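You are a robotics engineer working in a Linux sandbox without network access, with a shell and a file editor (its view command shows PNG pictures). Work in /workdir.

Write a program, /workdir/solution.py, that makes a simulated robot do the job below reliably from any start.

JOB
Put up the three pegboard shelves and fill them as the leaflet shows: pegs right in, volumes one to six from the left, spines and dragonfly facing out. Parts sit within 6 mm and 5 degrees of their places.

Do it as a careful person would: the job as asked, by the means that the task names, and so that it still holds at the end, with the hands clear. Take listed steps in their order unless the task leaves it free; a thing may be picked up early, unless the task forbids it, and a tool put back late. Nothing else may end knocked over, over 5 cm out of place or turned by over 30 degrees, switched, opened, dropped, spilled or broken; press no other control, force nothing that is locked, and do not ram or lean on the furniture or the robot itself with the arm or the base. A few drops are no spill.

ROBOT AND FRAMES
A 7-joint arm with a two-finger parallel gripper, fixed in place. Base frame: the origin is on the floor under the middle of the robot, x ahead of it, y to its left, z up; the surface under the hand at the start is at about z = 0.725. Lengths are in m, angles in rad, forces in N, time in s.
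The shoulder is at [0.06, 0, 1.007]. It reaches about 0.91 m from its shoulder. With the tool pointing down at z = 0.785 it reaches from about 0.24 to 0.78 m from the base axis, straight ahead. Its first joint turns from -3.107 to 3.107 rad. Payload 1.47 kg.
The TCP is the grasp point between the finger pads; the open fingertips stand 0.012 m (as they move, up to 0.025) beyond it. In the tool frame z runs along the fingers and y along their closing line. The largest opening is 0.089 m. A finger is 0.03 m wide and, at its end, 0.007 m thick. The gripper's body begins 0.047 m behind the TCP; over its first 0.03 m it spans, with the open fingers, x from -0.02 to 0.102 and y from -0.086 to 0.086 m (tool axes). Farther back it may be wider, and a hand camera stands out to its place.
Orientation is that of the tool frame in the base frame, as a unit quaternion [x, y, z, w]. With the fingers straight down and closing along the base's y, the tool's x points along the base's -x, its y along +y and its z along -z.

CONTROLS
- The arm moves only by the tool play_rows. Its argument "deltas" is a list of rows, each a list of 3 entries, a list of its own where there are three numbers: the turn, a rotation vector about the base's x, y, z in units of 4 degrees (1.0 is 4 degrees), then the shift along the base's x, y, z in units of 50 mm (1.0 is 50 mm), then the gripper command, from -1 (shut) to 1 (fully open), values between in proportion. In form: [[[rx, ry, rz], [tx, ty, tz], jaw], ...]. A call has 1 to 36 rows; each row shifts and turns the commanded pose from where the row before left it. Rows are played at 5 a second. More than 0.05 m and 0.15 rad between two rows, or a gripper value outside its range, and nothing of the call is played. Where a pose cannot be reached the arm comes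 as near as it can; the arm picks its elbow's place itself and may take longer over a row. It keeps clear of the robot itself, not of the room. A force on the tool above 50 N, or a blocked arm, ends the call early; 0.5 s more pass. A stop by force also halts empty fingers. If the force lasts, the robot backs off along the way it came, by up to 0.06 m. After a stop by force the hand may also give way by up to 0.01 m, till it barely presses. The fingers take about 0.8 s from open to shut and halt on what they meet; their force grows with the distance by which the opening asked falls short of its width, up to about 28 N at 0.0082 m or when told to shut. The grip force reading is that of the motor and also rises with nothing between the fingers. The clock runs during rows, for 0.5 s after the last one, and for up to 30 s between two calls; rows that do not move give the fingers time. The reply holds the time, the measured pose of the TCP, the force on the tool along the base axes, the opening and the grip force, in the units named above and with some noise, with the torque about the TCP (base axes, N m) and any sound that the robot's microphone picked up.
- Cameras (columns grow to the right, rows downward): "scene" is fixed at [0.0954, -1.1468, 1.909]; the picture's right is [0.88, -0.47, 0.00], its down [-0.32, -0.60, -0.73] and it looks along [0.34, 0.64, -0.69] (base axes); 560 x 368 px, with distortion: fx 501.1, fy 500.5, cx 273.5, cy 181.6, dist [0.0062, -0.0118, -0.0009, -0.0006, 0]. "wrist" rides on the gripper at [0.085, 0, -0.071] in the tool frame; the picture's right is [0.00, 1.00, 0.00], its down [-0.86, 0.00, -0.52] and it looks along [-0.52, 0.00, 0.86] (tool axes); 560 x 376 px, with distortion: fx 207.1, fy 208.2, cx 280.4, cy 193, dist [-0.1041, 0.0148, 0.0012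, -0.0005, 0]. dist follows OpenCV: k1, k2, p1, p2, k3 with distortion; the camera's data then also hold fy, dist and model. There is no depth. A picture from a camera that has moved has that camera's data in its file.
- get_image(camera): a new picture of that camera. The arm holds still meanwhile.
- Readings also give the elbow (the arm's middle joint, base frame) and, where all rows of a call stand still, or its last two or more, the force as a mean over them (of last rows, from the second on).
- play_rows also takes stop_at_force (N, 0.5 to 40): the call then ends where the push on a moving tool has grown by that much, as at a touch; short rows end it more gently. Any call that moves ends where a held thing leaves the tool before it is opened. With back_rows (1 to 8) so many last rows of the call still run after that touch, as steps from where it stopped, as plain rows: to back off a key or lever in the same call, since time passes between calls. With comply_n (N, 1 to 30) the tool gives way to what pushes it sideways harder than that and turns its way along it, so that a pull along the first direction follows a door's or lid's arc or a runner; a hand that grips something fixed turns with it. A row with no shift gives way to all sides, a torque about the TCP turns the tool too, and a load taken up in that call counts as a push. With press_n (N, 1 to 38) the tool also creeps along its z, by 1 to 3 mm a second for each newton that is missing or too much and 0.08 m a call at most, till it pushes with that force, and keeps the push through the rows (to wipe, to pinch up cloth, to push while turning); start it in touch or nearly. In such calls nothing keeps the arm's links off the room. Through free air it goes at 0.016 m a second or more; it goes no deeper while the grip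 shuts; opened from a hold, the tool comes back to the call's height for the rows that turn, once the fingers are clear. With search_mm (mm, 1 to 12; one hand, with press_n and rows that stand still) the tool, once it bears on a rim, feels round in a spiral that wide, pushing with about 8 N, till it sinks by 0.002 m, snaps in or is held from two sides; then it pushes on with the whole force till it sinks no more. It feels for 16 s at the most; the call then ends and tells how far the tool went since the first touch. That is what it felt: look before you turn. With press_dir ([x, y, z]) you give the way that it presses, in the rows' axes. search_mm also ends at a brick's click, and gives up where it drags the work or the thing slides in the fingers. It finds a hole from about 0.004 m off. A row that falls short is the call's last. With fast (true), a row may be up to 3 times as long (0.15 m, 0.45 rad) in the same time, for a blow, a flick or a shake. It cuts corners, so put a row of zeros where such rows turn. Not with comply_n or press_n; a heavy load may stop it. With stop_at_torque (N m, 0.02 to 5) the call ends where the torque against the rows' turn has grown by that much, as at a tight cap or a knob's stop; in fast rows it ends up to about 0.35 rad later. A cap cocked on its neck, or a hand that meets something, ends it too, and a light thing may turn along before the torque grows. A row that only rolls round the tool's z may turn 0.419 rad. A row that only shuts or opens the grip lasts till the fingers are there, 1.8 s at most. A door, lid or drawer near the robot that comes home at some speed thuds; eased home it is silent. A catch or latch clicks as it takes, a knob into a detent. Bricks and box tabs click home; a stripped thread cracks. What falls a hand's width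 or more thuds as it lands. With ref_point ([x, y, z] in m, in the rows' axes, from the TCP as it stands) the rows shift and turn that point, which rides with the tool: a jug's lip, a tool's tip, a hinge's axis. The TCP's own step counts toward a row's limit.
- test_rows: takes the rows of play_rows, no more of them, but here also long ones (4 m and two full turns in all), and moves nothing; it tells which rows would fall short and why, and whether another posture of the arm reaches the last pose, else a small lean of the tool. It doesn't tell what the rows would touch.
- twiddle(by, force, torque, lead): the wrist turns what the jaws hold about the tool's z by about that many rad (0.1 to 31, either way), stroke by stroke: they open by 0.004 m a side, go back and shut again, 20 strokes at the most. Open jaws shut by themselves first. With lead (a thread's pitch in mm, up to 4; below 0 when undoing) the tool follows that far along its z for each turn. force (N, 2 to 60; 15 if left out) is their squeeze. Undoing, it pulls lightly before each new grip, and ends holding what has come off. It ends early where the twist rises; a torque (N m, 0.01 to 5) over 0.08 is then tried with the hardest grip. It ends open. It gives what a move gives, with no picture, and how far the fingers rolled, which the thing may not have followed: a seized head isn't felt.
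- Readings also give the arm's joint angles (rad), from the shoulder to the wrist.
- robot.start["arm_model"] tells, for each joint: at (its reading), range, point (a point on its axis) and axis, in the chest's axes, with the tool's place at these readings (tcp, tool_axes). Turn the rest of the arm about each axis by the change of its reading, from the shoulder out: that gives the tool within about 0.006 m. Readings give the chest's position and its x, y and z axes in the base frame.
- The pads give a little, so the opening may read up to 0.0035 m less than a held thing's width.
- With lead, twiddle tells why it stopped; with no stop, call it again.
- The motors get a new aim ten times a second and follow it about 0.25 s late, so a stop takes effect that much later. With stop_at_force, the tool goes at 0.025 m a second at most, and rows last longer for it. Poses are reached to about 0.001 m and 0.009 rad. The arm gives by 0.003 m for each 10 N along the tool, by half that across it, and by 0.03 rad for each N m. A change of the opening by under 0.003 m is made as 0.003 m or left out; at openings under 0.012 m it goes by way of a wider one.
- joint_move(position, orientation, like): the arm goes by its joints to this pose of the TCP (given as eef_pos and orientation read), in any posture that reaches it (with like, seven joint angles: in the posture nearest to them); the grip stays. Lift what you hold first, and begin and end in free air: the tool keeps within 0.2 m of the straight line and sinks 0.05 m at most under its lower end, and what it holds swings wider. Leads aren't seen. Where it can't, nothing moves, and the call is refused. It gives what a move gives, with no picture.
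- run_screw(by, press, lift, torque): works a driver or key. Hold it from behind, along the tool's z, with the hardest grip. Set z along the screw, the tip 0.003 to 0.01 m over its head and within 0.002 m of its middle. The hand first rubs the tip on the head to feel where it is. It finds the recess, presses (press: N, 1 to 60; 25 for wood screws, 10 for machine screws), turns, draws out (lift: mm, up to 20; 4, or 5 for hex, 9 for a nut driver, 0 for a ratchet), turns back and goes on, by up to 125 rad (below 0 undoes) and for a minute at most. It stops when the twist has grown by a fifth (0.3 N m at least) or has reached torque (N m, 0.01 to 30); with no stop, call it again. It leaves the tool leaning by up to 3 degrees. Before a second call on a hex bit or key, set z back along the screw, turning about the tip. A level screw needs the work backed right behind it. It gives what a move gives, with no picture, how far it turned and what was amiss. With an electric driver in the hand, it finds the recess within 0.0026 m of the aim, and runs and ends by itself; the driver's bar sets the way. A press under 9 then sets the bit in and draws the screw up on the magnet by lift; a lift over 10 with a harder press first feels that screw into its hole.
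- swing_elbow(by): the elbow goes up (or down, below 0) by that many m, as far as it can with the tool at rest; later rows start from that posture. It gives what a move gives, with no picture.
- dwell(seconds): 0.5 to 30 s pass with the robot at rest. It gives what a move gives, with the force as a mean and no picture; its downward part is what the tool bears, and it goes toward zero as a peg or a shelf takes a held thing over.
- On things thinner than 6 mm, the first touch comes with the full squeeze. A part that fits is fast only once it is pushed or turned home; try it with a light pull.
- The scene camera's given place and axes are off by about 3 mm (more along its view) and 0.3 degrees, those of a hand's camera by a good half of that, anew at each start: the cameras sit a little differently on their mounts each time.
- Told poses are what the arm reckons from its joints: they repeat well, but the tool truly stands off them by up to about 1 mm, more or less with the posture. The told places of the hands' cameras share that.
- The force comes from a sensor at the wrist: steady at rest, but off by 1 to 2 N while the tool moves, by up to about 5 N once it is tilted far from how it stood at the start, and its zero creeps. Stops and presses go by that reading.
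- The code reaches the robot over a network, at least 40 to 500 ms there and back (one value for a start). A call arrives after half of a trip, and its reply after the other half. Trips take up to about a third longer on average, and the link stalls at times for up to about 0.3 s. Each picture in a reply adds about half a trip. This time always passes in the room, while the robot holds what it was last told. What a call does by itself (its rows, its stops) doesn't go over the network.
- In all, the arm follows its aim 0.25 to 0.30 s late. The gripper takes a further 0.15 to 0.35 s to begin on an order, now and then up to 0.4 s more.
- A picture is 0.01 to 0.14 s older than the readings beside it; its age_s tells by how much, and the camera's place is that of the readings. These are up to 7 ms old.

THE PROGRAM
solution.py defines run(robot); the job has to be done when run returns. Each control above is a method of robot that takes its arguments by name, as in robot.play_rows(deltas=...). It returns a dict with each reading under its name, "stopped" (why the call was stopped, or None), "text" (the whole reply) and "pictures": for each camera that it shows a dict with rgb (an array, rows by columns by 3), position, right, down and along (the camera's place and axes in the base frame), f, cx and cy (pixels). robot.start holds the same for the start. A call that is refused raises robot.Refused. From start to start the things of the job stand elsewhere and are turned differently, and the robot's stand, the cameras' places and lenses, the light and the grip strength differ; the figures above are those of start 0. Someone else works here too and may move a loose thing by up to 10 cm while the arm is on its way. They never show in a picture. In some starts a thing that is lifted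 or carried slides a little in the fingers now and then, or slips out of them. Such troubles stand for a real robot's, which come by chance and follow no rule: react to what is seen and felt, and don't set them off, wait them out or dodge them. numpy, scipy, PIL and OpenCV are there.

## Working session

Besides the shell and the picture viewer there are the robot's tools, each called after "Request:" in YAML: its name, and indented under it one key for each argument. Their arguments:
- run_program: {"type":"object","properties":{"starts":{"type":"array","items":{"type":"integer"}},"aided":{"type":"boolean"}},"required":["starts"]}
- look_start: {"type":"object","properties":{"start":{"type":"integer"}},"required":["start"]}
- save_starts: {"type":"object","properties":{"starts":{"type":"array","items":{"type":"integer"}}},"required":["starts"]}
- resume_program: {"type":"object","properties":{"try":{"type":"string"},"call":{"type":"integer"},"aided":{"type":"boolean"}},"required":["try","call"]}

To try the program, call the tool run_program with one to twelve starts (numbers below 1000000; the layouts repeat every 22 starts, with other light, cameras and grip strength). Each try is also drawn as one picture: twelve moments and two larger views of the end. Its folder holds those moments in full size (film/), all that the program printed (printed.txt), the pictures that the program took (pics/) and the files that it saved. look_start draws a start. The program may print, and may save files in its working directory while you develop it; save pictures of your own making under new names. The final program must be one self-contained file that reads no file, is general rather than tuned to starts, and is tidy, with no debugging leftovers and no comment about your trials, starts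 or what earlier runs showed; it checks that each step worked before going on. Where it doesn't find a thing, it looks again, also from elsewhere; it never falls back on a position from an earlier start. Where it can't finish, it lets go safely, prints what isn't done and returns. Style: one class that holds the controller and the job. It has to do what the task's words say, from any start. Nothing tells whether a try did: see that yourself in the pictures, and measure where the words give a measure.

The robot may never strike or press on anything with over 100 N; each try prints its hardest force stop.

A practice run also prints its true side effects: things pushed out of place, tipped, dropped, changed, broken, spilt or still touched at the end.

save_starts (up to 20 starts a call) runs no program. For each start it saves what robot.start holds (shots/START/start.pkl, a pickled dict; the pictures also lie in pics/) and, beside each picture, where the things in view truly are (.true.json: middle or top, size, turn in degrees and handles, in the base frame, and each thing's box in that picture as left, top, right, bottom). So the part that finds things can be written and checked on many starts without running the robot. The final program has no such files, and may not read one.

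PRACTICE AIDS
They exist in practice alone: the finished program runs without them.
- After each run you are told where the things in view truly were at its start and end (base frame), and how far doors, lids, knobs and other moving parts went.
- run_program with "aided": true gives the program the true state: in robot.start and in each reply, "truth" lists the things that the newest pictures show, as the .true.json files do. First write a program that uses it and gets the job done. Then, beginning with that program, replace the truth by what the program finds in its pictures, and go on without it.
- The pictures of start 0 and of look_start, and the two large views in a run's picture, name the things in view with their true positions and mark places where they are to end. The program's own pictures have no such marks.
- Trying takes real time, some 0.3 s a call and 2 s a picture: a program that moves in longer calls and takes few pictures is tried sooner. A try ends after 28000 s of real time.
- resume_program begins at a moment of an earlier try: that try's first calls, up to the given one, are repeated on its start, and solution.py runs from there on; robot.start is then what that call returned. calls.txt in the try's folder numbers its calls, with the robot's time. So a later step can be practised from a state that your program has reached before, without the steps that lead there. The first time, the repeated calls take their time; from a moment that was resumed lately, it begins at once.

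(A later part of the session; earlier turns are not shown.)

```bash
cd /workdir && cat src/f_plan.py
```

```text
    # ---------------------------------------------------------------- planning

    def on_board(self, T, x=0.0, y=0.0, z=0.0):
        """The pose shifted along the pegboard's axes."""
        return moved(T, self.board[:3, :3] @ (x, y, z))

    def stretch(self, T):
        """How far the wrist is from the shoulder."""
        return np.linalg.norm(carried(T, -WRIST * EZ) - self.points[1])

    @staticmethod
    def foot(thing, T):
        """The point under a thing's middle at the height of its lowest edge."""
        return np.r_[T[:2, 3], T[2, 3] + (thing.shape.edges[:, :3] @ T[2, :3]).min()]

    def shelved(self, thing, T):
        """Whether a thing at T is up at the pegboard, and not on the table."""
        return self.foot(thing, T)[2] > TABLE + 0.06 and carried(inverse(self.board), T[:3, 3])[0] > -0.125

    def ways(self, thing, T, at, style='straight'):
        """The tool's ways to its pose at a thing at T, with the thing and without it; each is far, near and at."""
        def path(*offsets):
            return [self.on_board(at, *offset) for offset in offsets] + [at]

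        def along_pads(way):
            return moved(at, unit(way - at[:3, 1] * (way @ at[:3, 1])) * 0.066)

        back, out = -at[:3, 2], -self.board[:3, 0]
        if not self.shelved(thing, T):
            foot = self.foot(thing, T)
            aside, lift = {'straight': (0 * EZ, 0.05 * EZ), 'drawn out': (0.14 * out, 0.11 * out + 0.02 * EZ),
                           'slanted': (0.12 * unit(back * (1, 1, 0)), 0.05 * unit(back + 0.3 * EZ))}[style]
            high = moved(raised(shift(foot + 0.06 * EZ), TABLE + 0.165), aside)
            for lean in np.arange(0, 37, 6) * DEG:
                far = high @ turn(np.cross(unit(foot - self.points[1]), EZ) * lean) @ shift(-foot) @ at
                if self.stretch(far) < EASY_REACH:
                    break
            return [far, moved(at, lift), at], [far, along_pads(back if style == 'drawn out' else lift), at]
        if thing.kind == 'peg':
            return (path((-0.14, 0, max(0.0, CRUISE - at[2, 3])), (-0.056, 0, 0)),
                    path((-0.09, 0, 0.06), (-0.045, 0, 0.03)))
        if thing.kind.endswith('board'):
            over = max(0.03, 0.98 - at[2, 3])
            return path((-0.13, 0, over), (-0.02, 0, 0.025)), path((-0.1, 0, over / 2), (-0.07, 0, 0))
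        side = -0.007 * (thing.kind == 'book' and abs(at[2, 1]) < 0.1)
        return (path((-0.12, side, 0.06), (0, side, 0.03)),
                [self.on_board(at, -0.11, 0, 0.077), along_pads(out + 0.7 * EZ), at])

    @staticmethod
    def squared(T, pick):
        """Where a thing at T will stand once the fingers have shut on it."""
        return T @ pick.lean

    def pick_ways(self, thing, pick):
        T = self.squared(thing.T, pick)
        return (self.ways(thing, T, T @ pick.hold.T, pick.style)[0],
                self.ways(thing, T, thing.T @ pick.entry, pick.style)[1])

    def new_pick(self, hold, lean, entry, width, cost):
        return Record(hold=hold, lean=lean, entry=entry, width=width, cost=cost, blockers=set(),
                      checks=[self.check_grasp, self.check_pick, self.check_arm])

    def pinches(self, thing, final):
        """The holds within reach on a thing as it stands, each with the turn that suits the thing to it and a cost."""
        count, T = SYMMETRY.get(thing.kind, 1), thing.T
        floor = self.foot(thing, T)[2] if self.shelved(thing, T) and thing.kind != 'peg' else TABLE
        for hold, k in itertools.product(grasps(thing.kind, final), range(count)):
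            flip = turn(EZ * 2 * np.pi * k / count)
            at, cost = T @ flip @ hold.T, hold.cost
            level = abs(at[2, 1]) < 0.5
            sunk = max(0.0, floor + 0.003 - (at[2, 3] + 0.024 * at[2, 2] - 0.0155 * abs(at[2, 0]))) * level
            if at[2, 2] > 0.1 or sunk > (0.012 if final else 0.016) or self.stretch(at) > FULL_REACH + 0.04:
                continue
            if not final:
                cost += 0.8 * (1 + at[2, 2]) * level + 10 * np.linalg.norm(carried(at, PAD * EZ)[:2] - T[:2, 3])
            for more in (0, 0.009) if level and not final and T[2, 2] < 0.99 else (0,):
                lifted = inverse(T @ flip) @ moved(at, z=sunk + more)
                if not more or (np.abs(carried(lifted, 0.011 * EZ)) < thing.shape.half).all():
                    yield Record(T=lifted, width=hold.width) if sunk + more else hold, flip, cost + 50 * sunk + 120 * more

    def picks(self, thing, final):
        """The ways to take a thing that are within reach, not yet checked for room."""
        T, found = thing.T, []
        twists = [np.multiply(twist, way * DEG) for twist in TWISTS.get(thing.kind, ()) for way in (1, -1)]
        for hold, flip, cost in self.pinches(thing, final):
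            at = T @ flip @ hold.T
            found.append(self.new_pick(hold, flip, flip @ hold.T, hold.width, cost))
            pad, ahead = shift(carried(at, PAD * EZ)), np.cross(at[:3, 1], EZ)
            for yaw, tip in twists if np.abs(T[2, :3]).max() > 0.99 and abs(at[2, 1]) < 0.1 else ():
                lean = (inverse(T) @ pad @ turn(EZ * yaw) @ turn(ahead * np.sign(ahead @ T[:3, 3]) * tip)
                        @ inverse(pad) @ T @ flip)
                found.append(self.new_pick(hold, lean, lean @ hold.T, hold.width + 0.05 * np.hypot(yaw, tip),
                                           cost + 1 + 7 * abs(yaw) + 20 * abs(tip)))
        for scoop in scoops(thing.kind) if thing.kind in SLABS and not final else ():
            if T[2, :3] @ scoop.up > 0.7 and (T @ scoop.entry)[2, 2] < 0.1:
                found.append(self.new_pick(scoop.hold, scoop.lean, scoop.entry, scoop.width, scoop.cost))
        return found

    def load_clash(self, thing, path, hold, world):
        load = posed(inverse(hold.T), thing.shape.box)
        need = np.minimum(self.leeway(posed(path[2], load), world, 0.0), -0.002)
        far_off = np.linalg.norm((path[1] - path[2])[:3, 3]) > 0.08
        return self.judge(posed(self.swept(path[:2 + far_off]), load), world, need)[0]

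    def check_grasp(self, thing, pick, world):
        at = thing.T @ pick.entry
        pick.blockers = {None} if self.stretch(at) > FULL_REACH else self.hand_clash(
            [at], min(pick.width + ROOMS[-1], OPENING), world)[0]

    def check_pick(self, thing, pick, world):
        """Gives a pick the path and the opening that meet the least."""
        rated = []
        for (fee, pick.style), room in itertools.product(self.styles(thing), ROOMS):
            loaded, empty = self.pick_ways(thing, pick)
            if abs((empty[1] - empty[2])[:3, 3] @ empty[2][:3, 2]) < 0.01:
                continue
            opening = min(pick.width + room, OPENING)
            touched, near = self.hand_clash(empty + loaded[2:], opening, world)
            touched |= self.hand_clash(loaded, pick.hold.width, world)[0] | self.load_clash(thing, loaded, pick.hold, world)
            rated.append(Record(cost=pick.cost + 0.5 * near + fee + 150 * (ROOMS[0] - room), blockers=touched,
                                style=pick.style, opening=opening, path=empty + loaded[::-1]))
            if not touched:
                break
        vars(pick).update(vars(min(rated, key=self.price, default=Record(blockers={None}))))

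    def styles(self, thing):
        """The ways in which a thing may be lifted, with their fees."""
        if self.shelved(thing, thing.T):
            return [(0, 'straight')]
        close = carried(inverse(self.board), thing.T[:3, 3])[0] > -0.2
        return [(0, 'straight'), (0.5, 'slanted')] + [(2, 'drawn out')] * int(close)

    @staticmethod
    def release_width(thing, width):
        return min(width + (0.022 if thing.kind.endswith('board') else 0.013), OPENING)

    def check_place(self, thing, place, world):
        """Gives a place its path, and finds what stands in that."""
        at = place.T @ place.hold.T
        if at[2, 2] > 0.1 or self.stretch(at) > FULL_REACH:
            place.blockers = {None}
            return
        loaded, empty = self.ways(thing, place.T, at)
        place.path = loaded + empty[1::-1]
        touched, near = self.hand_clash(place.path, self.release_width(thing, place.hold.width), world)
        place.blockers = touched | self.load_clash(thing, loaded, place.hold, world)
        place.cost += 0.5 * near
        if place.blockers and place.spare:
            place.blockers = {None}

    def check_arm(self, thing, option, world):
        """Adds what the arm makes of an option's path."""
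        touched, cost, option.q = (self.postures(option.path, world) or [({None}, 0.0, None)])[0]
        option.blockers = option.blockers | touched
        option.cost += 0.5 * cost

    def check_carry(self, thing, plan, world):
        """Joins a plan's pick and place by a route on which rows can carry the thing, or at a fee by joint moves."""
        hold, rated = plan.pick.hold, [Record(path=plan.pick.path, q=plan.pick.q, blockers=set(), cost=9.0)]
        boxes = np.concatenate([hand_boxes(hold.width), posed(inverse(hold.T), thing.shape.box)])
        for route in itertools.islice(self.routes(plan.pick.path[-1], plan.place.path[0], boxes, world), 3):
            path = plan.pick.path + route + plan.place.path
            for touched, cost, q in self.postures(path, world)[:1]:
                rated.append(Record(path=path, q=q, blockers=touched, cost=0.5 * cost))
            if self.price(rated[-1]) < 1.2:
                break
        vars(plan).update(vars(min(rated, key=self.price)))

    @staticmethod
    def imagining(thing, T, planner):
        """What a planner makes of a thing at another pose."""
        here, thing.T = thing.T, T
        plan, thing.T = planner(thing), here
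        return plan

    def check_onward(self, thing, plan, world):
        """Rules out a plan after which the thing could not be taken straight to its place."""
        target = plan.targets[0]
        if not hasattr(target, 'serves'):
            onward = self.imagining(thing, target.T, self.plan_final)
            target.serves = bool(onward) and not onward.pick.blockers
        if not target.serves:
            plan.blockers = {None}

    @staticmethod
    def price(*options, guess=0.9):
        """The options' costs, with a guess for the checks still to come and a fee for each thing in the way."""
        blockers = set().union(*(option.blockers for option in options))
        if None in blockers:
            return np.inf
        return 10 * len(blockers) + sum(option.cost + guess * len(getattr(option, 'checks', ())) for option in options)

    def suiting(self, hold, targets):
        """The targets at which a hold has the tool point down, and hardly back toward the robot."""
        at = np.array([target.T for target in targets]).reshape(-1, 4, 4) @ hold.T
        outward = (at[:, :2, 2] * unit(at[:, :2, 3] - self.points[0, :2])).sum(1)
        return list(itertools.compress(targets, (at[:, 2, 2] < 0.1) & (outward > -0.55)))

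    def cheapest(self, thing, picks, targets, checks=()):
        """The best plan from one of the picks to one of the targets.

        Each is checked only as far as is needed, and the longer that takes, the more those count that are nearly checked.
        """
        world, places, queue, order, effort = self.world(thing), {}, [], itertools.count(), 0

        def price(plan):
            return self.price(plan, plan.pick, plan.place, guess=0.9 * (1 + effort // 50))

        def enter(plan):
            if price(plan) < np.inf:
                heapq.heappush(queue, (price(plan), next(order), plan))

        def propose(pick, targets):
            while targets:
                place = places.setdefault((id(pick.hold), len(targets)), Record(
                    **vars(targets[0]), hold=pick.hold, blockers=set(), checks=[self.check_place, self.check_arm]))
                if None not in place.blockers:
                    return enter(Record(pick=pick, place=place, targets=targets, fresh=True, cost=0.0, blockers=set(),
                                        checks=[self.check_carry, *checks]))
                targets = targets[1:]

        suited = {key: self.suiting(hold, targets) for key, hold in {id(pick.hold): pick.hold for pick in picks}.items()}
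        for pick in picks:
            propose(pick, suited[id(pick.hold)])
        while queue and effort < 400:
            known, _, plan = heapq.heappop(queue)
            part = max(plan.pick, plan.place, key=lambda option: len(option.checks))
            part = part if part.checks else plan
            if price(plan) < known + 1e-6:
                if not part.checks:
                    plan.blockers = plan.blockers | plan.pick.blockers | plan.place.blockers
                    plan.cost = known
                    return plan
                effort += (part is plan) * 3 + (len(part.checks) == 1)
                part.checks.pop(0)(thing, part, world)
            if plan.fresh and (len(plan.pick.checks) < 2 or None in plan.place.blockers):
                plan.fresh = False
                propose(plan.pick, plan.targets[1:])
            enter(plan)
        return None

    def final_targets(self, thing):
        """A thing's place, and the spots from which it can be pushed there."""
        return [Record(T=self.on_board(thing.goal, x * MM) @ shift(y=y * MM), cost=cost, spare=False)
                for x, y, cost in ((0, 0, 0), *STANDOFFS.get(thing.kind, ()))]

    def plan_final(self, thing):
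        return self.cheapest(thing, self.picks(thing, True), self.final_targets(thing))

    def room_for(self, *options):
        """The boxes that the hand and the arm sweep on the options' paths."""
        swept = []
        for option in options:
            swept += [posed(self.swept(option.path, 0.04), hand_boxes(0.05)),
                      self.arm_boxes(self.follow(option.q[None], option.path)[0][0, ::2])]
        return np.concatenate([boxes.reshape(-1, 4, 4) for boxes in swept])

    def free_spots(self, thing, stance, yaws, keep_free=(), count=30):
        """Targets on the table, away from the work, its edge and other things, with the stance turned to the robot."""
        places = grid_mm(np.arange(-560, -170, 30), np.arange(-800, 380, 30), [-self.foot(thing, stance)[2] / MM])
        spots = carried(self.board, places)
        away = spots[:, :2] - self.points[0, :2]
        reach, others, found = np.linalg.norm(away, axis=1), self.world(thing).boxes[1:], []
        for yaw, fee in yaws.items():
            poses = np.tile(stance, (len(spots), 1, 1))
            bearings = np.arctan2(away[:, 1], away[:, 0]) + yaw * DEG
            poses[:, :3, :3] = Rotation.from_rotvec(np.outer(bearings, EZ)).as_matrix() @ stance[:3, :3]
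            poses[:, :3, 3] = spots
            boxes = posed(shift(z=0.001) @ poses, thing.shape.box)[:, 0]
            room = box_gaps(others, boxes, 0.07)
            inside = places[:, 0] - np.abs(self.board[:3, 0] @ poses[:, :3, :3]) @ thing.shape.half - TABLE_EDGE
            fine = (0.27 < reach) & (reach < 0.8) & (room > 0.035) & (inside > 0.02)
            for swept in keep_free:
                fine &= box_gaps(swept, boxes, 0.02) > 0.015
            costs = (fee + 50 * (0.07 - room) + 2 * (places[:, 1] > -0.4) + 6 * np.abs(reach - 0.6)
                     + 25 * np.maximum(0.12 - inside, 0))
            kept = []
            for k in np.nonzero(fine)[0][np.argsort(costs[fine])]:
                if len(kept) < count and np.linalg.norm(spots[kept] - spots[k], axis=1).min(initial=1) > 0.055:
                    kept.append(k)
            found += [Record(T=poses[k], spare=True, cost=costs[k]) for k in kept]
        return sorted(found, key=lambda spot: spot.cost)

    def spare_targets(self, thing, keep_free=()):
        """Lists of free spots with their fees: upright and turned to the robot, turned otherwise, in other stances."""
        upright = turn(EZ * (heading(thing.goal) - heading(self.board))) @ thing.shape.rest
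        facing = (0, 30, -30, 60, -60, 90) if thing.kind.endswith('board') else (0,)
        yield 0, self.free_spots(thing, upright, {yaw: abs(yaw) / 90 for yaw in facing}, keep_free)
        yaws = {yaw: abs(yaw) / 180 for yaw in range(-135, 181, 45)}
        yield 5, self.free_spots(thing, upright, yaws, keep_free, 5)
        for fee, stances in STOPOVERS.get(thing.kind, {}).items():
            spots = [spot for down in stances for spot in self.free_spots(thing, attitude(down), yaws, keep_free, 4)]
            yield fee, sorted(spots, key=lambda spot: spot.cost)

    def plan_aside(self, thing, for_regrip=False, keep_free=()):
        """A plan to stand a thing on a free spot; for a regrip, on one from which it can go on toward its place."""
        best, picks = None, self.picks(thing, False)
        for fee, spots in self.spare_targets(thing, keep_free):
            if best and best.cost < fee + 14:
                break
            picks = [pick for pick in picks if None not in pick.blockers]
            plan = self.cheapest(thing, picks, spots, [self.check_onward] * (for_regrip and not fee))
            if plan and not (best and best.cost < plan.cost + fee):
                best, plan.cost = plan, plan.cost + fee
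        return best

    def plan_push(self, thing, T, way):
        """A path on which the shut fingertips push a thing, low down, along one of the pegboard's axes to T."""
        world, half, along = self.world(thing), thing.shape.half, self.board[:3, :3] @ way
        travel = max(0.0, (T[:3, 3] - thing.T[:3, 3]) @ along)
        height = 0.0 if half[2] < 0.02 else (0.02 if way[0] else 0.016) - half[2]
        point = T[:3, 3] - along * (half @ np.abs(way)) + T[:3, 2] * height
        if thing.kind == 'book':
            point -= self.board[:3, 1] * 0.003 * way[0]
        options = []
        for tilt, yaw, roll in itertools.product((57, 48, 67), way[1] * np.array([25, 15, 40]) if way[1] else (0,),
                                                 (0,) if thing.kind == 'peg' else (90, -90)):
            at = slant(tilt * DEG, heading(self.board) + yaw * DEG) @ turn(EZ * roll * DEG)
            tips = corners(boxes_mm((-15.5, 15.5, -7.5, 7.5, 25, 25))[0]) @ at[:3, :3].T
            at[:3, 3] = point - tips[tips @ along > (tips @ along).max() - 0.002].mean(0)
            near = moved(at, -along * (travel + 0.012))
            path = [moved(near @ shift(z=-0.11), z=0.02), near, at]
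            touched, cost = self.hand_clash(path[:2] + [moved(at, -along * 0.007)], 0.0, world)
            options.append(Record(path=path, blockers=touched, cost=0.3 * cost + abs(tilt - 57) / 20))
            if None not in touched:
                self.check_arm(thing, options[-1], world)
                if self.price(options[-1]) < 1.5:
                    break
        return min(options, key=self.price)
```

```bash
cd /workdir && cat src/h_handle.py src/j_job.py
```

```text
    # ---------------------------------------------------------------- handling

    def depth(self, A, B):
        """How far pose B lies beyond pose A toward the pegboard."""
        return (B[:3, 3] - A[:3, 3]) @ self.board[:3, 0]

    def check_load(self):
        """Raises if what was held has left the fingers."""
        thing = self.held
        if thing and (self.width < self.held_width - 0.006 or 'left the tool' in (self.stopped or '')):
            self.play([self.row()] * 6)
            self.held_width = self.width
            if self.width < 0.006:
                self.held = None
                self.lose(thing, self.T @ thing.grip)
                raise RuntimeError(f'the {thing.name} slipped out of the fingers')

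    def carry(self, *path, **options):
        arrived, reason = self.move(*path, **options), self.stopped
        self.check_load()
        if not arrived:
            raise RuntimeError(f'a move was {reason}')

    def feel(self, goal, force, step):
        """Moves toward a pose until the tool meets something; tells whether it did."""
        touched = not self.move(goal, step=step, stop_at_force=force) or np.linalg.norm((goal - self.T)[:3, 3]) > 0.004
        if touched and not self.stopped: self.log('SHORT', self.reply['text'][:400].replace('\n', ' '))  #D
        self.check_load()
        return touched

    def creep(self, goal):
        """Goes slowly to a pose that is close to other things; backs off and raises if the tool meets one."""
        start = self.T
        if self.feel(goal, 13, 0.005):
            self.doubt = self.T[:3, 3]
            self.carry(start, step=0.02)
            raise RuntimeError('something stood in the way')

    def sight_pick(self, thing, pick):
        """Goes down to just before a pick, with a look at the thing from afar and from near."""
        views = []
        for _ in range(2):
            views.append(self.look())
            if not self.confirm(thing, views):
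                self.move(pick.path[0])
                self.lose(thing, thing.T)
                raise RuntimeError(f'the {thing.name} is not where it was')
            near = self.pick_ways(thing, pick)[1][1]
            if len(views) == 1:
                self.creep(near)
            self.arrive(near)
        if thing.kind.endswith('board') and abs(thing.T[2, 2]) < 0.5:
            fits = [self.refit(thing, views, 0.002, DEG, thing.T @ turn(EX * angle)) for angle in (0, np.pi)]
            if fits[1].score > fits[0].score + 0.02:
                thing.T = fits[1].T
                self.move(pick.path[0])
                raise RuntimeError(f'the grooves of the {thing.name} are on its other face')

    def scoop(self, thing, pick, entry, at):
        """Brings the lower finger up to a slab's rim and lifts that in an arc, if the pick asks for it."""
        under = entry @ shift(y=np.sign(entry[2, 1]) * (pick.opening - pick.width) / 2)
        chord = (at - under)[:3, 3]
        bulge = entry[:3, 2] * (chord @ chord) / (16 * thing.shape.half.max())
        return np.allclose(entry, at, atol=0.002) or self.glide([under, moved(under, chord / 2 - bulge), at], 0.005)

    def pick_up(self, thing, plan):
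        pick, self.planned = plan.pick, plan.q
        self.go_to_start(plan.path, thing)
        self.set_jaws(pick.opening)
        self.sight_pick(thing, pick)
        loaded, (far, near, entry) = self.pick_ways(thing, pick)
        at = loaded[2]
        if not self.feel(entry, 8, 0.005) and self.arrive(entry) and self.scoop(thing, pick, entry, at):
            self.set_jaws(0)
            self.play([self.row()] * 2)
        if self.jaw > -1 or abs(self.width - pick.hold.width + 0.001) > 0.005:
            self.set_jaws(pick.opening)
            self.move(near, far)
            self.doubt = at[:3, 3]
            raise RuntimeError(f'the fingers did not get hold of the {thing.name}')
        thing.grip, thing.last = inverse(pick.hold.T), self.squared(thing.T, pick)
        thing.grip[[0, 2], 3] = (inverse(self.T) @ at @ thing.grip)[[0, 2], 3]
        self.held, self.held_width, thing.pinched, thing.placed, thing.movable = thing, self.width, self.width, False, True
        self.learn_grip()
        self.carry(loaded[1], step=0.012)
        self.carry(loaded[0])

    def lower(self, at):
        """Lowers the load until it stands, which is early if it has slid down unseen."""
        above = moved(at, z=0.006)
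        if self.feel(above, 7, 0.003):
            return self.T[2, 3] - at[2, 3] < 0.03
        self.arrive(above)
        return self.feel(moved(at, z=-0.012), 5, 0.001)

    def seat_peg(self, at):
        """Feeds the held peg into its hole, feeling round the hole's place where it meets the rim."""
        for y, z in PECKS:
            self.arrive(self.on_board(at, -0.042, y, z - 0.001))
            self.feel(self.on_board(self.T, x=0.016), 6, 0.002)
            self.log('peck', y, z, 36 + 1000 * self.depth(at, self.T))  #D
            if self.depth(at, self.T) > -0.029:
                self.feel(self.on_board(self.T, x=self.depth(self.T, at) + 0.002), 14, 0.003)
                self.log('peg depth', 36 + 1000 * self.depth(at, self.T))  #D
                return self.caught_sideways()
            self.move(self.on_board(self.T, x=-0.006))
        return False

    def caught_sideways(self):
        """Whether the held peg is in a hole, and has not just swung in the fingers."""
        middle = self.on_board(self.T, x=-0.004)
        self.carry(middle)
        caught = self.feel(self.on_board(middle, y=0.009), 5, 0.001)
        self.log('sideways', caught, (twist_between(middle, self.T)[:3] * 1000).round(1))  #D
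        self.carry(middle)
        return caught

    def lay_board(self, at):
        """Lays the held board on its pegs and slides it back to the pegboard."""
        laid = self.lower(self.on_board(at, x=-0.005))
        if laid:
            self.feel(self.on_board(self.T, x=0.011), 7, 0.001)
        return laid

    def choose_place(self, thing, targets):
        """The first of the targets to which rows can take the thing as it now sits in the fingers, or None."""
        hold, world = Record(T=inverse(thing.grip), width=self.width), self.world()
        for target in self.suiting(hold, targets)[:40]:
            place = Record(**vars(target), hold=hold)
            self.check_place(thing, place, world)
            if not place.blockers and any(self.rows_cost(route + place.path, world) < 7 for route in itertools.islice(
                    self.routes(self.T, place.path[0], self.airborne(), world), 3)):
                return place
        return None

    def approach(self, thing, place, targets):
        """Takes the held thing to just before a place, or before another of the targets if it slides on the way."""
        for stage in range(3 - place.spare):
            self.follow_grip()
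            slid = np.linalg.norm(twist_between(inverse(place.hold.T), thing.grip) * (1, 1, 1, 0.06, 0.06, 0.06)) > 0.005
            if slid:
                if stage == 2:
                    self.carry(place.path[0])
                place = self.choose_place(thing, targets)
            if place is None or not place.spare and abs(self.width - thing.pinched) > 0.006:
                raise RuntimeError(f'the {thing.name} cannot be put there as it is held')
            loaded, empty = self.ways(thing, place.T, place.T @ inverse(thing.grip))
            if stage == 0 or slid:
                self.go_to_start(loaded + empty[1::-1])
            if not place.spare and (stage == 1 or stage == 2 and slid):
                self.creep(loaded[1])
        return place, loaded, empty

    def put_down(self, thing, place, targets):
        """Takes the held thing to one of the targets and lets it go there."""
        place, (far, near, at), empty = self.approach(thing, place, targets)
        seat = {'peg': self.seat_peg, 'short board': self.lay_board, 'long board': self.lay_board}
        if place.spare:
            if not (self.feel(near, 13, 0.005) or self.lower(at) or self.stopped):
                self.feel(moved(at, z=-0.04), 5, 0.002)
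        elif not seat.get(thing.kind, self.lower)(at):
            self.carry(near, far, step=0.02)
            raise RuntimeError(f'the {thing.name} did not come to rest as it should')
        miss = twist_between(place.T, self.T @ thing.grip)
        self.log('released off', (miss * ([1000] * 3 + [57.3] * 3)).round(1))  #D
        thing.T, thing.movable, self.held = twisted(place.T, miss * (1, 1, 0, 0, 0, 1)), place.spare, None
        self.set_jaws(self.release_width(thing, max(place.hold.width, self.width)))
        self.carry(moved(empty[1], z=max(miss[2], 0)), empty[0], step=0.02)
        if place.spare and (thing.unsure or abs(miss[2]) > 0.005 or not self.confirm(thing, [self.look()])):
            self.remeasure(thing)
            thing.unsure = thing.T[2, 2] < 0.99

    def let_go(self, thing):
        """Lowers the load where it is until it rests on something, and opens the fingers."""
        self.feel(moved(self.T, z=TABLE - self.T[2, 3]), 8, 0.005)
        self.held = None
        self.lose(thing, self.T @ thing.grip)
        self.set_jaws(self.width + 0.02)
        self.move(self.T @ shift(z=-0.06), step=0.01)

    def drag(self, thing, plan):
        """Presses the fingertips on a thing and takes it along."""
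        _, near, start, end = plan.path[:4]
        self.set_jaws(plan.opening)
        self.go_to_start(plan.path, thing)
        self.creep(near)
        self.arrive(near)
        if self.feel(moved(start, z=-0.014), 5, 0.002):
            self.glide(self.wiggled(self.T, moved(end, (self.T - start)[:3, 3])), 0.008, press_n=5, press_dir=[0, 0, -1])
            thing.T = twisted(plan.motion @ thing.T, twist_between(end, self.T) * (1, 1, 0, 0, 0, 0))
        self.carry(moved(self.T, z=0.02), step=0.008)
        self.carry(moved(self.T @ shift(z=-0.13)))
        self.remeasure(thing)

    def tip_up(self, thing, plan):
        """Pushes a lying slab against a kerb and lifts its free end round that, until it stands."""
        arc = plan.arc
        self.set_jaws(0)
        self.go_to_start(plan.path, thing)
        self.creep(plan.path[1])
        self.creep(plan.path[2])
        self.arrive(plan.path[2])
        if self.feel(moved(arc[0].T, arc[0].way * 0.008), 6, 0.002):
            offset = arc[0].way * ((self.T - arc[0].T)[:3, 3] @ arc[0].way)
            for before, after in zip(arc, arc[1:]):
                deeper = ((self.T - before.T)[:3, 3] - offset) @ before.way
                self.glide([moved(after.T, offset + after.way * deeper)], 0.007, press_n=8,
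                           press_dir=unit(before.way + after.way).tolist())
                self.log('tip', round(deeper * 1000, 1), (offset * 1000).round(1), self.force)  #D
            thing.T = moved(plan.T, offset)
        self.carry(moved(self.T, z=0.01), step=0.001)
        self.carry(raised(moved(self.T, z=0.03), plan.path[0][2, 3]))
        self.remeasure(thing)

    def push(self, thing, T, way):
        """Pushes a thing along one of the pegboard's axes to a pose; false if the fingertips cannot get at it."""
        push = self.plan_push(thing, T, way)
        if push.blockers and None not in push.blockers:
            self.clear_way([push])
            push = self.plan_push(thing, T, way)
        if push.blockers:
            return False
        far, near, at = push.path
        along = self.board[:3, :3] @ way
        self.set_jaws(0)
        self.go_to_start(push.path)
        self.creep(near)
        self.arrive(near)
        beyond = 0.012 if thing.kind == 'peg' else 0.0015 * (abs((T - thing.T)[:3, 3] @ along) < 0.006)
        touched = self.feel(moved(at, along * beyond), 12, 0.003)
        short = (at - self.T)[:3, 3] @ along
        self.log('pushed', thing.name, (twist_between(at, self.T) * ([1000] * 3 + [57.3] * 3)).round(1))  #D
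        thing.T = moved(thing.T, along * ((T - thing.T)[:3, 3] @ along - max(short, 0)))
        self.carry(moved(self.T, -along * 0.015), far)
        if thing.kind == 'peg':
            thing.placed = touched and short < 0.004
            if not touched:
                self.lose(thing, thing.T)
                raise RuntimeError(f'the {thing.name} is not in its hole')
        return True
    # --------------------------------------------------------------------- job

    def named(self, name):
        return next(thing for thing in self.things if thing.name == name)

    def clear_way(self, options, waiting=(), keep_free=()):
        """Sets aside whatever stands in the options' paths; gives the names of what could not be moved."""
        keep_free = (*keep_free, self.room_for(*options))
        return {name for name in sorted(set().union(*(option.blockers for option in options)))
                if not self.set_aside(self.named(name), waiting=waiting, keep_free=keep_free)}

    def transfer(self, thing, planner, waiting=(), keep_free=(), plan=None):
        """Clears the way for a plan and carries it out; false if the planner has none that can be cleared."""
        stuck = set(waiting)
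        for _ in range(8):
            self.stuck = stuck
            plan, self.stuck = plan or planner(), set()
            self.log('plan', thing.name, plan and (plan.blockers, round(float(plan.cost), 1), plan.place.T[:2, 3].round(3).tolist(), 'aside' * plan.place.spare, (twist_between(np.eye(4), plan.pick.lean)[3:] / DEG).round().tolist(), plan.pick.style, plan.place.T[2, :3].round().tolist(), round(float(plan.pick.opening - plan.pick.hold.width), 3), (plan.pick.hold.T[:3, 3] * 1000).round().tolist(), plan.pick.path[2][:3, 2].round(2).tolist()))  #D
            if plan is None:
                break
            if not plan.blockers:
                self.checkpoint(thing.name)  #D
                self.pick_up(thing, plan)
                self.put_down(thing, plan.place, plan.targets)
                return True
            stuck |= self.clear_way([plan], (*waiting, thing.name), keep_free)
            plan = None
        return False

    def set_aside(self, thing, for_regrip=False, waiting=(), keep_free=()):
        """Stands a thing on a free spot, and first whatever is in the way of that."""
        for _ in range(8):
            if self.transfer(thing, lambda: self.plan_aside(thing, for_regrip, keep_free), waiting, keep_free):
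                return True
            if thing.T[2, 2] > 0.99 and not thing.unsure or not self.work_loose(thing, waiting, keep_free):
                break
        return False

    def work_loose(self, thing, waiting, keep_free):
        """Tips up a fallen thing that cannot be pinched, or drags it toward a berth; false if neither can be done."""
        stuck = set(waiting)
        for _ in range(6):
            self.stuck = stuck
            tip = self.plan_tip(thing)
            plan, self.stuck = tip or self.plan_drag(thing), set()
            self.log('loose', thing.name, bool(tip), plan and (plan.blockers, round(plan.cost, 1)))  #D
            if plan is None:
                break
            if not plan.blockers:
                self.checkpoint('loose ' + thing.name)  #D
                self.planned, thing.unsure = plan.q, True
                (self.tip_up if tip else self.drag)(thing, plan)
                return True
            stuck |= self.clear_way([plan], (*waiting, thing.name), (*keep_free, plan.room))
        return False

    def bring(self, thing):
        """Takes a thing toward its place: straight there, or to a free spot where it can be taken better."""
        plan = self.plan_final(thing)
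        if plan and thing.movable and len(plan.pick.blockers - plan.place.blockers) > 1:
            regrip = self.plan_aside(thing, True)
            if regrip and not regrip.blockers:
                return self.transfer(thing, None, plan=regrip)
        return (plan and self.transfer(thing, lambda: self.plan_final(thing), plan=plan)) or self.set_aside(thing, True)

    def nudge(self, thing):
        """Pushes a thing that stands near its place toward it; false if that is not the way to correct it."""
        miss = self.misplacement(thing)
        x, y, z = miss[:3]
        if (thing.kind in ('frame', 'vase', 'plant') or not -0.05 < x < 0.005 or abs(z) > 0.005
                or abs(y) > (0.035 if thing.kind in STANDOFFS else 0.005) or np.linalg.norm(miss[3:]) > 12 * DEG):
            return False
        if (thing.kind in STANDOFFS and abs(y) > (0.003 if x > -0.004 else 0.0045)
                and self.push(thing, self.on_board(thing.goal, x=x), -np.sign(y) * EY)):
            return True
        return (x < -0.002 or thing.kind == 'peg') and self.push(thing, self.on_board(thing.goal, y=y), EX)

    def advance(self, thing):
        """Does the next thing that brings a part nearer to its place, and looks at the outcome."""
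        near = self.fault(thing) < 1
        if not (self.nudge(thing) or self.bring(thing) or near):
            self.doubt, thing.setbacks = thing.T[:3, 3], thing.setbacks + 5
            raise RuntimeError(f'there is no way to take the {thing.name} to its place')
        thing.tries += near
        if thing.kind != 'peg' and self.shelved(thing, thing.T):
            self.inspect(thing)

    def supposing(self, things, planner):
        """What a planner makes of the room with the things already in their places."""
        bare = self.fixed
        self.fixed = np.concatenate([bare] + [posed(thing.goal, thing.shape.box) for thing in things])
        plan, self.fixed = planner(), bare
        return plan

    def clear_shelf_room(self):
        """Moves away what stands where the shelves will be, or so near that it could not be reached later."""
        parts = [thing for thing in self.things if thing.kind in HOLDERS]
        room = np.concatenate([posed(part.goal, part.shape.box) for part in parts if part.kind != 'peg'])
        room[:, 3, 2] = 0.3
        for thing in self.things:
            gap = box_gaps(posed(thing.T, thing.shape.box), room, 0.15).min() if thing.movable else 1
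            if gap < 0.04 or gap < 0.15 and not self.supposing(parts, lambda: self.plan_aside(thing)):
                self.set_aside(thing)

    def free_long_board(self):
        """Stands the long board aside if the pegs would shut it off."""
        board, pegs = self.named('long board'), [thing for thing in self.things if thing.kind == 'peg']
        plan = self.supposing(pegs, lambda: self.plan_final(board))
        self.log('free long board', plan and (plan.blockers, plan.cost))  #D
        if plan is None or plan.cost - 10 * len(plan.blockers) > 8:
            plans = [self.plan_final(peg) for peg in pegs if not peg.placed and peg.T is not None]
            self.set_aside(board, for_regrip=True, keep_free=[self.room_for(plan) for plan in plans if plan])

    def park(self, thing):
        """Puts the held thing on a free spot near by, in whatever stance it can; a peg goes back where it was."""
        T = self.T @ thing.grip
        hanging = self.free_spots(thing, attitude(-T[2, :3]), dict.fromkeys(range(0, 360, 45), 0), count=4)
        for spots in ([Record(T=thing.last, cost=0.0, spare=True)] * (thing.kind == 'peg'),
                      *(spots for _, spots in self.spare_targets(thing)), hanging):
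            spots.sort(key=lambda spot: spot.cost + 5 * np.linalg.norm((spot.T - T)[:2, 3]))
            place = self.choose_place(thing, spots)
            if place:
                return self.put_down(thing, place, spots)
        raise RuntimeError(f'there is no free spot for the {thing.name}')

    def review(self):
        """Looks at each shelf once more; whatever is no longer in its place has to be done again."""
        self.set_jaws(OPENING)
        for shelf in self.shelves():
            load = [thing for thing in self.things if thing.kind not in HOLDERS and thing.placed
                    and np.allclose(self.floor_under(thing.T[:3, 3]), shelf.T @ shift(z=0.008))]
            views = self.views_of(shelf.T[:3, 3] + 0.06 * EZ, 0.25, ((-25, 25), (25, 25)), heading(self.board))
            for thing in load if views else ():
                fit = self.refit(thing, views)
                if fit.count > 100 and fit.score < 0.25:
                    self.lose(thing, thing.T)
                elif np.linalg.norm((fit.T - thing.T)[:3, 3]) > 0.002 or self.fault(thing) > 0.8:
                    self.inspect(thing)

    def step(self):
        """Does the most urgent piece of work; false if there is none left."""
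        open_things = [thing for thing in self.things if not thing.placed and thing.setbacks < SETBACKS]
        given_up = any(thing.kind in HOLDERS and not thing.placed and thing.setbacks >= SETBACKS for thing in self.things)
        lost = [thing for thing in open_things if thing.T is None]
        if self.held:
            self.parkings += 1
            (self.park if self.parkings < 5 else self.let_go)(self.held)
            return True
        doubt, self.doubt, self.parkings = self.doubt, None, 0
        if given_up or not open_things:
            return False
        thing = (lost + open_things)[0]
        thing.setbacks += 1
        if lost:
            self.seek(thing)
        elif doubt is not None:
            self.look_over(self.haunts(doubt)[0][0])
        else:
            for later in itertools.takewhile(lambda other: other is not thing, self.things[::-1]):
                later.movable |= later.kind not in HOLDERS
            if thing.name == 'peg 1':
                self.clear_shelf_room()
            if thing.name == 'peg 5' and not self.shelved(thing, thing.T) and not self.named('long board').movable:
                self.free_long_board()
            self.advance(thing)
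        return True

    def attempt(self, action):
        """Runs an action. After a setback it says what happened, gets the hand into free air and gives true."""
        try:
            return action()
        except (RuntimeError, self.robot.Refused) as trouble:
            print(trouble)
            self.log('TROUBLE', trouble)  #D
            if self.T[2, 3] < TABLE + 0.25:
                self.rise(0.04)
            return True

    def work(self):
        """Does the job, looks it over, mends what needs it, and withdraws the hand."""
        for _ in range(3):
            if self.board is None:
                self.attempt(self.survey)
        for _ in range(3):
            while self.attempt(self.step):
                pass
            self.attempt(self.review)
            if all(thing.placed for thing in self.things):
                break
        self.attempt(lambda: self.go_to_start([shift(0.4, 0, 1.16) @ slant(30 * DEG)]))
        done = [thing.name for thing in self.things if thing.placed]
        undone = [name for name, *_ in LEAFLET if name not in done]
        print('Not done: ' + ', '.join(undone) if undone else 'All parts are in their places.')
```

```bash
cd /workdir && cat src/g_check.py src/f_slide.py
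```

```text
    # ----------------------------------------------------------- checks by eye

    @staticmethod
    def lose(thing, T):
        """Notes that a thing has to be looked for, and near which pose."""
        thing.T, thing.last, thing.placed, thing.movable = None, T, False, False

    def refit(self, thing, views, reach=0.008, angle=5 * DEG, T=None):
        """Fits a thing anew on its support, near where it is thought to be."""
        T = thing.T if T is None else T
        is_round = SYMMETRY.get(thing.kind, 1) > 2 and T[2, 2] > 0.99
        fit = self.fit(thing.shape.edges, T, views, self.world(thing).boxes[1:],
                       self.flat_moves(reach, 0 if is_round else angle))
        self.log('refit', thing.name, len(views), reach, (twist_between(T, fit.T) * ([1000] * 3 + [57.3] * 3)).round(1), round(fit.score, 2), round(fit.count), self.truly(fit.T, thing))  #D
        return fit

    def confirm(self, thing, views):
        """Refits a thing; false if the newest view does not show it at about that pose."""
        fit = self.refit(thing, views, 0.011)
        close, wide = (self.refit(thing, views[-1:], *span, fit.T) for span in ((0.002, DEG), (0.022, 12 * DEG)))
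        if close.score < min(0.22, 0.004 * close.count) or wide.score > close.score + 0.15:
            return False
        thing.T = fit.T
        return True

    def views_of(self, point, distance, sides, bearing=None):
        """Pictures of a point from each side (degrees round it and from above), or as near to that as the arm gets."""
        bearing, views = np.arctan2(point[1], point[0]) if bearing is None else bearing, []
        for side, slope in sides:
            for share, lower, more in ((1, 0, 0), (1, 15, 0.03), (0.5, 0, 0.05), (0.5, 25, 0.08)):
                yaw = bearing + side * share * DEG
                eye = point - slant((slope + lower) * DEG, yaw)[:3, 2] * (distance + more)
                view = self.look_from(eye, slope + lower + 20, yaw / DEG)
                if view:
                    views.append(view)
                    break
        return views

    def misplacement(self, thing):
        """The shift and turn of a thing from its place, along the pegboard's axes."""
        return (twist_between(thing.goal, thing.T).reshape(2, 3) @ self.board[:3, :3]).ravel()

    def fault(self, thing):
        """How much of the tolerance a thing's misplacement uses up."""
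        miss = self.misplacement(thing)
        return max(np.linalg.norm(miss[:3]) / 0.006, np.linalg.norm(miss[3:]) / (5 * DEG))

    def inspect(self, thing):
        """Measures a thing at the pegboard from two sides, and notes whether it is in its place."""
        middle = thing.T[:3, 3]
        views = self.views_of(middle, 0.2 + 0.3 * thing.shape.half.max(), ((-18, 30), (18, 30)), heading(self.board))
        if views and not self.confirm(thing, views):
            self.lose(thing, thing.T)
            raise RuntimeError(f'the {thing.name} does not stand where it was left')
        thing.placed = self.fault(thing) < min(0.55 + 0.1 * thing.tries, 0.95)
        self.log('INSPECT', thing.name, (self.misplacement(thing) * ([1000] * 3 + [57.3] * 3)).round(1), thing.placed, self.truly(thing.goal, thing))  #D

    def fingers(self):
        return posed(self.T, hand_boxes(self.width + 0.003)[:6])

    def finger_play(self):
        """The small twists of a held thing that come of the fingers' give."""
        pad, (across, closing, along) = carried(self.T, PAD * EZ), self.T[:3, :3].T
        return np.array([np.r_[closing * 0.0005, 0, 0, 0]] + [
            np.r_[np.cross(axis, carried(self.T, self.held.grip[:3, 3]) - pad), axis] * 0.5 * DEG for axis in (across, along)])

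    def learn_grip(self):
        """Finds where the thing just gripped sits along the pads, and notes the edges that it shows there."""
        thing, closing, self.held_edges = self.held, self.T[:3, 1], None
        if thing.kind == 'plant':
            return
        views, edges, T = [self.look()], thing.shape.edges, self.T @ thing.grip
        ends = edges[np.abs(edges[:, 3:6] @ T[:3, :3].T @ closing) > 0.7]
        level = np.r_[unit(np.cross(closing, EZ)), 0, 0, 0][None]
        close, wide = (self.fit(ends, T, views, self.fingers(), level * reach) for reach in (0.002, 0.012))
        if wide.score > max(0.3, close.score + 0.08):
            T = wide.T
        elif close.score > 0.2:
            T = close.T
        self.log('learn', thing.name, (twist_between(self.T @ thing.grip, T)[:3] * 1000).round(1), round(close.score, 2), round(wide.score, 2), self.truly(T, thing))  #D
        thing.grip, self.held_down = inverse(self.T) @ T, -self.T[2, :3]
        moves = np.pad(self.T[:3, :3].T * 0.002, ((0, 0), (0, 3)))
        shown = self.fit(edges, T, views, self.fingers(), moves, self.finger_play()).T
        peaks = self.edge_peaks(edges, shown, views[0], self.fingers(), 0.003)
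        if peaks:
            value = peaks.value * np.exp(-0.5 * (peaks.place / 1.5) ** 2)
            place = np.take_along_axis(peaks.place, value.argmax(1)[:, None], 1)
            edges = edges.copy()
            edges[peaks.index, :3] += (peaks.pull * place / (peaks.pull ** 2).sum(1, keepdims=True)) @ shown[:3, :3]
            edges[:, :3] = carried(inverse(T) @ shown, edges[:, :3])
            self.held_edges = np.delete(edges, peaks.index[value.max(1) < 0.15], 0)

    def slid_pose(self, views, down):
        """Where views that share the tool's pose show the held thing, if clearly not where it was; else None.

        Its weight can only make it slide down and swing toward hanging.
        """
        T, pad = self.T @ self.held.grip, carried(self.T, PAD * EZ)
        arm = T[:3, 3] - pad
        closing = self.T[:3, 1] * (1 if np.cross(arm, down) @ self.T[:3, 1] > 0 else -1)
        hanging = np.arctan2(np.cross(arm, down) @ closing, arm @ down)

        def fit_from(slide, swing, scale):
            seed = shift(pad + down * slide) @ turn(closing * swing * DEG) @ shift(-pad) @ T
            moves = np.array([np.r_[down * 0.007, 0, 0, 0], np.r_[np.cross(down, closing) * (0.001 + 0.15 * slide), 0, 0, 0],
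                              np.r_[np.cross(closing, seed[:3, 3] - pad), closing] * 7 * DEG])
            fit = self.fit(self.held_edges, seed, views, self.fingers(), moves * scale, self.finger_play())
            change = twist_between(T, fit.T).reshape(2, 3)
            swung = change[1] @ closing
            fit.T = twisted(T, np.r_[change[0] - closing * (change[0] @ closing), closing * swung])
            slid = carried(fit.T @ inverse(T), pad) - pad
            odd = np.linalg.norm(slid - down * max(slid @ down, 0)) - 0.2 * np.linalg.norm(slid)
            fit.merit = (fit.score - np.linalg.norm(slid) - 0.1 * abs(swung) - 100 * max(odd - 0.0015, 0)
                         - max(-swung - 0.1, 0) * min(np.linalg.norm(np.cross(arm, down)) / 0.01, 1))
            return fit

        still = fit_from(0, 0, 0.1)
        far = still.score < 0.35
        swings = [swing for swing in (0, -12, 12, -25, 25, 38, 51, 64)[:5 + 3 * far] if swing * DEG < max(hanging, 0.2) + 0.3]
        best = max((fit_from(slide, swing, 1) for slide in (0.004, 0.016, 0.028, 0.04, 0.052)[:3 + 2 * far]
                    for swing in swings), key=lambda fit: fit.merit)
        self.log('SLID' if best.merit > max(still.score + 0.06, 0.3) else 'grip', self.held.name, len(views), round(still.score, 2), round(best.score, 2), (twist_between(T, best.T) * ([1000] * 3 + [57.3] * 3)).round(), self.truly(T, self.held))  #D
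        return best.T if best.merit > max(still.score + 0.06, 0.3) else None

    def follow_grip(self):
        """Looks whether the held thing has slid down or swung between the pads, and corrects its grip.

        A slide counts only if it also shows before another background.
        """
        if self.held_edges is None:
            return
        first, here = self.look(), self.T
        down, self.held_down = unit((self.held_down - here[2, :3]) * (1, 0, 1)), -here[2, :3]
        if self.slid_pose([first], here[:3, :3] @ down) is None:
            return
        self.rise(0.04)
        self.check_load()
        first.T, second = self.T @ inverse(here) @ first.T, self.look()
        newest, both = (self.slid_pose(views, self.T[:3, :3] @ down) for views in ([second], [first, second]))
        if newest is not None:
            agreed = both is not None and np.linalg.norm(twist_between(newest, both) * (1, 1, 1, 0.06, 0.06, 0.06)) < 0.008
            self.held.grip = inverse(self.T) @ (both if agreed else newest)
        self.creep(here)
    # ------------------------------------------- things that cannot be pinched

    def shelves(self):
        return [thing for thing in self.things if thing.kind.endswith('board') and thing.placed]

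    def floor_under(self, point):
        """The top of the shelf over which a point lies, or else of the table."""
        for shelf in self.shelves():
            offset = carried(inverse(shelf.T), point)
            if offset[2] > 0 and (np.abs(offset) < shelf.shape.half + 0.01)[:2].all():
                return shelf.T @ shift(z=0.008)
        return self.board

    @staticmethod
    def upper_face(thing):
        """The direction in a slab's frame that points up as it lies on a face; None if it does not."""
        up = np.eye(3)[thing.shape.half.argmin()]
        rise = thing.T[2, :3] @ up
        return up * np.sign(rise) if thing.kind in SLABS and abs(rise) > 0.85 else None

    def levelled(self, thing, floor):
        """The pose that a lying slab takes once it is off whatever props it up; other things keep theirs."""
        up, local = self.upper_face(thing), inverse(floor) @ thing.T
        if up is None:
            return thing.T
        local[:3] = np.c_[attitude(-local[:3, :3] @ up)[:3, :3] @ local[:3, :3], (*local[:2, 3], thing.shape.half.min())]
        return floor @ local

    def plan_take(self, thing):
        """One of the easier picks of a thing that pass all their checks, or None."""
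        world, effort = self.world(thing), 0
        for pick in sorted(self.picks(thing, False), key=self.price):
            while pick.checks and None not in pick.blockers:
                effort += len(pick.checks) == 1
                pick.checks.pop(0)(thing, pick, world)
            if None not in pick.blockers or effort > 15:
                return None if None in pick.blockers else pick
        return None

    def berths(self, thing, level, floor):
        """Where a thing could be taken up.

        That is anywhere near by, but a slab too wide to pinch needs a rim over its floor's front edge, or a kerb.
        """
        half, up, found = thing.shape.half, self.upper_face(thing), []
        if up is None or np.median(half) < OPENING / 2:
            steps = np.vstack([circle(radius, 8) for radius in ((0.04, 0.08, 0.13) if floor is self.board else (0.025,))])
            return [Record(T=self.on_board(level, x, y), cost=10 * x, planner=self.plan_take) for x, y in steps
                    if carried(inverse(self.board), level[:3, 3])[0] + x > TABLE_EDGE + 0.04]
        edges = ([shift(TABLE_EDGE, y) for y in np.arange(-0.56, 0.42, 0.06)] if floor is self.board
                 else [shift(-0.0525, carried(inverse(floor), level[:3, 3])[1])])
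        for ahead in np.vstack([np.eye(3), -np.eye(3)]):
            length, frame = half @ np.abs(ahead), np.eye(4)
            if ahead @ up or length > 0.07:
                continue
            frame[:3, :3] = ahead, np.cross(up, ahead), up
            fee = sum(fee / 3 for fee, stances in STOPOVERS.get(thing.kind, {}).items() for down in stances if down @ ahead > 0)
            poses = [floor @ edge @ shift(max(length - 0.036, 0.016), 0, half.min()) @ frame for edge in edges]
            found += [Record(T=T, cost=fee, planner=self.plan_take) for T in poses if np.linalg.norm(T[:2, 3]) > 0.3]
            if floor is self.board:
                found += [Record(T=floor @ kerb @ shift(-length - 0.007, 0, half.min() - 0.008) @ frame, cost=fee + 5,
                                 planner=self.plan_tip) for kerb in KERBS]
        return found

    @staticmethod
    def wiggled(start, goal):
        """The way of a drag. Friction turns a thing only while it slides, so a sharp turn is made in small loops."""
        way = twist_between(start, goal)
        loops = np.ceil(abs(way[5]) / (6 * DEG) - np.linalg.norm(way[:3]) / 0.04 - 0.5)
        phases = np.arange(1, 12 * loops) / 12
        radii = 0.01 * np.minimum(1, 2 * np.minimum(phases, loops - phases))
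        return [moved(twisted(start, way * phase / loops), radius * np.cos(2 * np.pi * phase), radius * np.sin(2 * np.pi * phase))
                for phase, radius in zip(phases, radii)] + [goal]

    def plan_leg(self, thing, motion, world):
        """A path on which the fingertips, pressed on a thing's top, move it along its floor by a motion."""
        options, lying = [Record(blockers={None}, cost=0.0)], self.upper_face(thing) is not None
        way, opening = twist_between(thing.T, motion @ thing.T), 0.046 * lying
        bearing = np.arctan2(*(thing.T[:2, 3] + way[:2] / 2)[::-1]) - way[5] / 2
        rim = (thing.shape.half / (np.abs(self.board[:3, 0] @ thing.T[:3, :3]) + 1e-9)).min() - 0.012
        for out, (tilt, roll) in itertools.product((0, rim / 2, rim)[:1 + 2 * lying], DRAG_LEANS):
            at, point = slant(tilt * DEG, bearing) @ turn(EZ * roll * DEG), thing.T[:3, 3] - out * self.board[:3, 0]
            point[2] += 0.2 - 0.3 * sight(point + 0.2 * EZ, point[None] - 0.1 * EZ, posed(thing.T, thing.shape.box))[0]
            at[:3, 3] = point - at[:3, :3] @ (-0.0155 * np.sign(tilt) * np.cos(roll * DEG), 0, 0.025 - 0.08 * opening)
            path = [moved(at @ shift(z=-0.13), z=0.02), moved(at, z=0.02), at, motion @ at]
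            path += [motion @ T for T in path[1::-1]]
            touched, near = self.hand_clash(path[:3] + self.wiggled(*path[2:4]) + path[4:], opening, world)
            options.append(Record(path=path, opening=opening, motion=motion, blockers=touched,
                                  cost=0.3 * near + tilt / 40 + 60 * out))
            if None not in touched:
                self.check_arm(thing, options[-1], world)
                if self.price(options[-1]) < 2:
                    break
        return min(options, key=self.price)

    def plan_drag(self, thing):
        """The first leg of the best route, straight or with one bend, on which a thing can be dragged to a berth."""
        floor, world = self.floor_under(thing.T[:3, 3]), self.world(thing)
        level = self.levelled(thing, floor)
        need = self.leeway(posed(np.array([thing.T, level]), thing.shape.box), world, 0.012)
        need[:len(self.fixed)] = np.minimum(need[:len(self.fixed)], -0.004)
        bends = [twisted(level, self.random.normal(0, spread, 6) * (1, 1, 0, 0, 0, 6))
                 for spread in np.geomspace(0.025, 0.25, 70 * (floor is self.board))]
        bends = [Record(T=T) for T in bends if carried(inverse(floor), T[:3, 3])[0] > TABLE_EDGE + 0.07]

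        def span(A, B):
            return np.linalg.norm(twist_between(A, B).reshape(2, 3), axis=1) @ (10, 1.5)

        def met(A, B):
            return self.judge(posed(self.swept([A, B]), thing.shape.box), world, need)[0]

        routes = [(span(level, bend.T) + span(bend.T, berth.T) + berth.cost + (bend is not berth), bend, berth)
                  for berth in self.berths(thing, level, floor) for bend in [berth] + bends]
        best, least = None, 60
        for cost, bend, berth in sorted(routes, key=lambda route: route[0]):
            if cost + getattr(berth, 'fee', 3) > least:
                continue
            if not hasattr(bend, 'met'):
                bend.met = met(thing.T, bend.T @ inverse(level) @ thing.T)
            route = Record(cost=cost, blockers=bend.met if None in bend.met else bend.met | met(bend.T, berth.T))
            if bend is not berth and None not in route.blockers:
                hand = [shift(T[:3, 3] + 0.035 * EZ) @ slant(0, np.arctan2(T[1, 3], T[0, 3])) for T in (bend.T, berth.T)]
                route.blockers |= self.hand_clash(hand, 0.05, world)[0] - {None}
            if self.price(route) + getattr(berth, 'fee', 3) > least:
                continue
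            if not hasattr(berth, 'fee'):
                onward = self.imagining(thing, berth.T, berth.planner)
                berth.fee = self.price(onward) / 2 if onward else np.inf
            if not hasattr(bend, 'leg') and berth.fee < least:
                way = twist_between(level, bend.T)
                length = max(np.linalg.norm(way[:3]), 0.2 * abs(way[5]))
                share = 1 if length < 0.09 else min(0.25 / length, 1 - 0.03 / length * (bend is berth))
                bend.leg = self.plan_leg(thing, twisted(level, way * share) @ inverse(level), world)
            if berth.fee < least and self.price(route, bend.leg) + berth.fee < least:
                least = self.price(route, bend.leg) + berth.fee
                best = Record(**vars(bend.leg) | {'blockers': route.blockers | bend.leg.blockers},
                              room=posed(self.swept([level, bend.T, berth.T], 0.03), thing.shape.box))
                self.log('route', round(least, 1), carried(inverse(floor), np.array([level[:3, 3], bend.T[:3, 3], berth.T[:3, 3]]))[:, :2].round(3).tolist(), berth.planner.__name__, best.blockers)  #D
        return best

    def plan_tip(self, thing):
        """The path on which the shut fingertips tip up a slab that lies against a kerb; None if there is none."""
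        world, half, options = self.world(thing), thing.shape.half, []
        for kerb, out in itertools.product(KERBS, (0.008, 0.016, 0.024)) if self.upper_face(thing) is not None else ():
            x, y, z = carried(inverse(self.board @ kerb), thing.T[:3, 3])
            kerb = self.board @ kerb @ shift(y=y)
            axes = kerb[:3, :3].T @ thing.T[:3, :3]
            length = 2 * half[np.abs(axes[0]).argmax()]
            if np.abs(axes[0]).max() < 0.98 or abs(x + length / 2 + 0.01) > 0.013 or abs(y) > 0.025 or z > half.min() - 0.005:
                continue
            flat, poses, arc = shift(-length / 2, 0, half.min() - 0.008), [], []
            flat[:3, :3] = axes.round()
            for angle in np.linspace(0, 89.3, 7) * DEG:
                frame = kerb @ turn(EY * angle)
                at = turn(kerb[:3, 1] * (0.45 * angle - 30 * DEG)) @ slant(0, heading(self.board) + np.pi)
                tip = at[:3, :3] @ (0, 0.007 * np.sign(at[:3, 1] @ kerb[:3, 0]), 0.025)
                at[:3, 3] = carried(frame, np.array([-length, 0, 0.006])) - out * self.board[:3, 0] - tip
                poses.append(frame @ flat)
                arc.append(Record(T=at, way=frame[:3, 0]))
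            behind = moved(arc[0].T, kerb[:3, 0] * (x + length / 2 - 0.01))
            path = [moved(behind, z=0.14), moved(behind, z=0.03), behind] + [step.T for step in arc] + [moved(at, z=0.05)]
            touched, near = self.hand_clash(path, 0.0, world)
            touched |= self.judge(posed(shift(z=0.003) @ np.array(poses), thing.shape.box), world, -0.002)[0]
            options.append(Record(path=path, arc=arc, T=poses[-1], room=posed(np.array(poses), thing.shape.box),
                                  blockers=touched, cost=0.3 * near + 100 * out))
            if None not in touched:
                self.check_arm(thing, options[-1], world)
        return min((option for option in options if None not in option.blockers), key=self.price, default=None)
```

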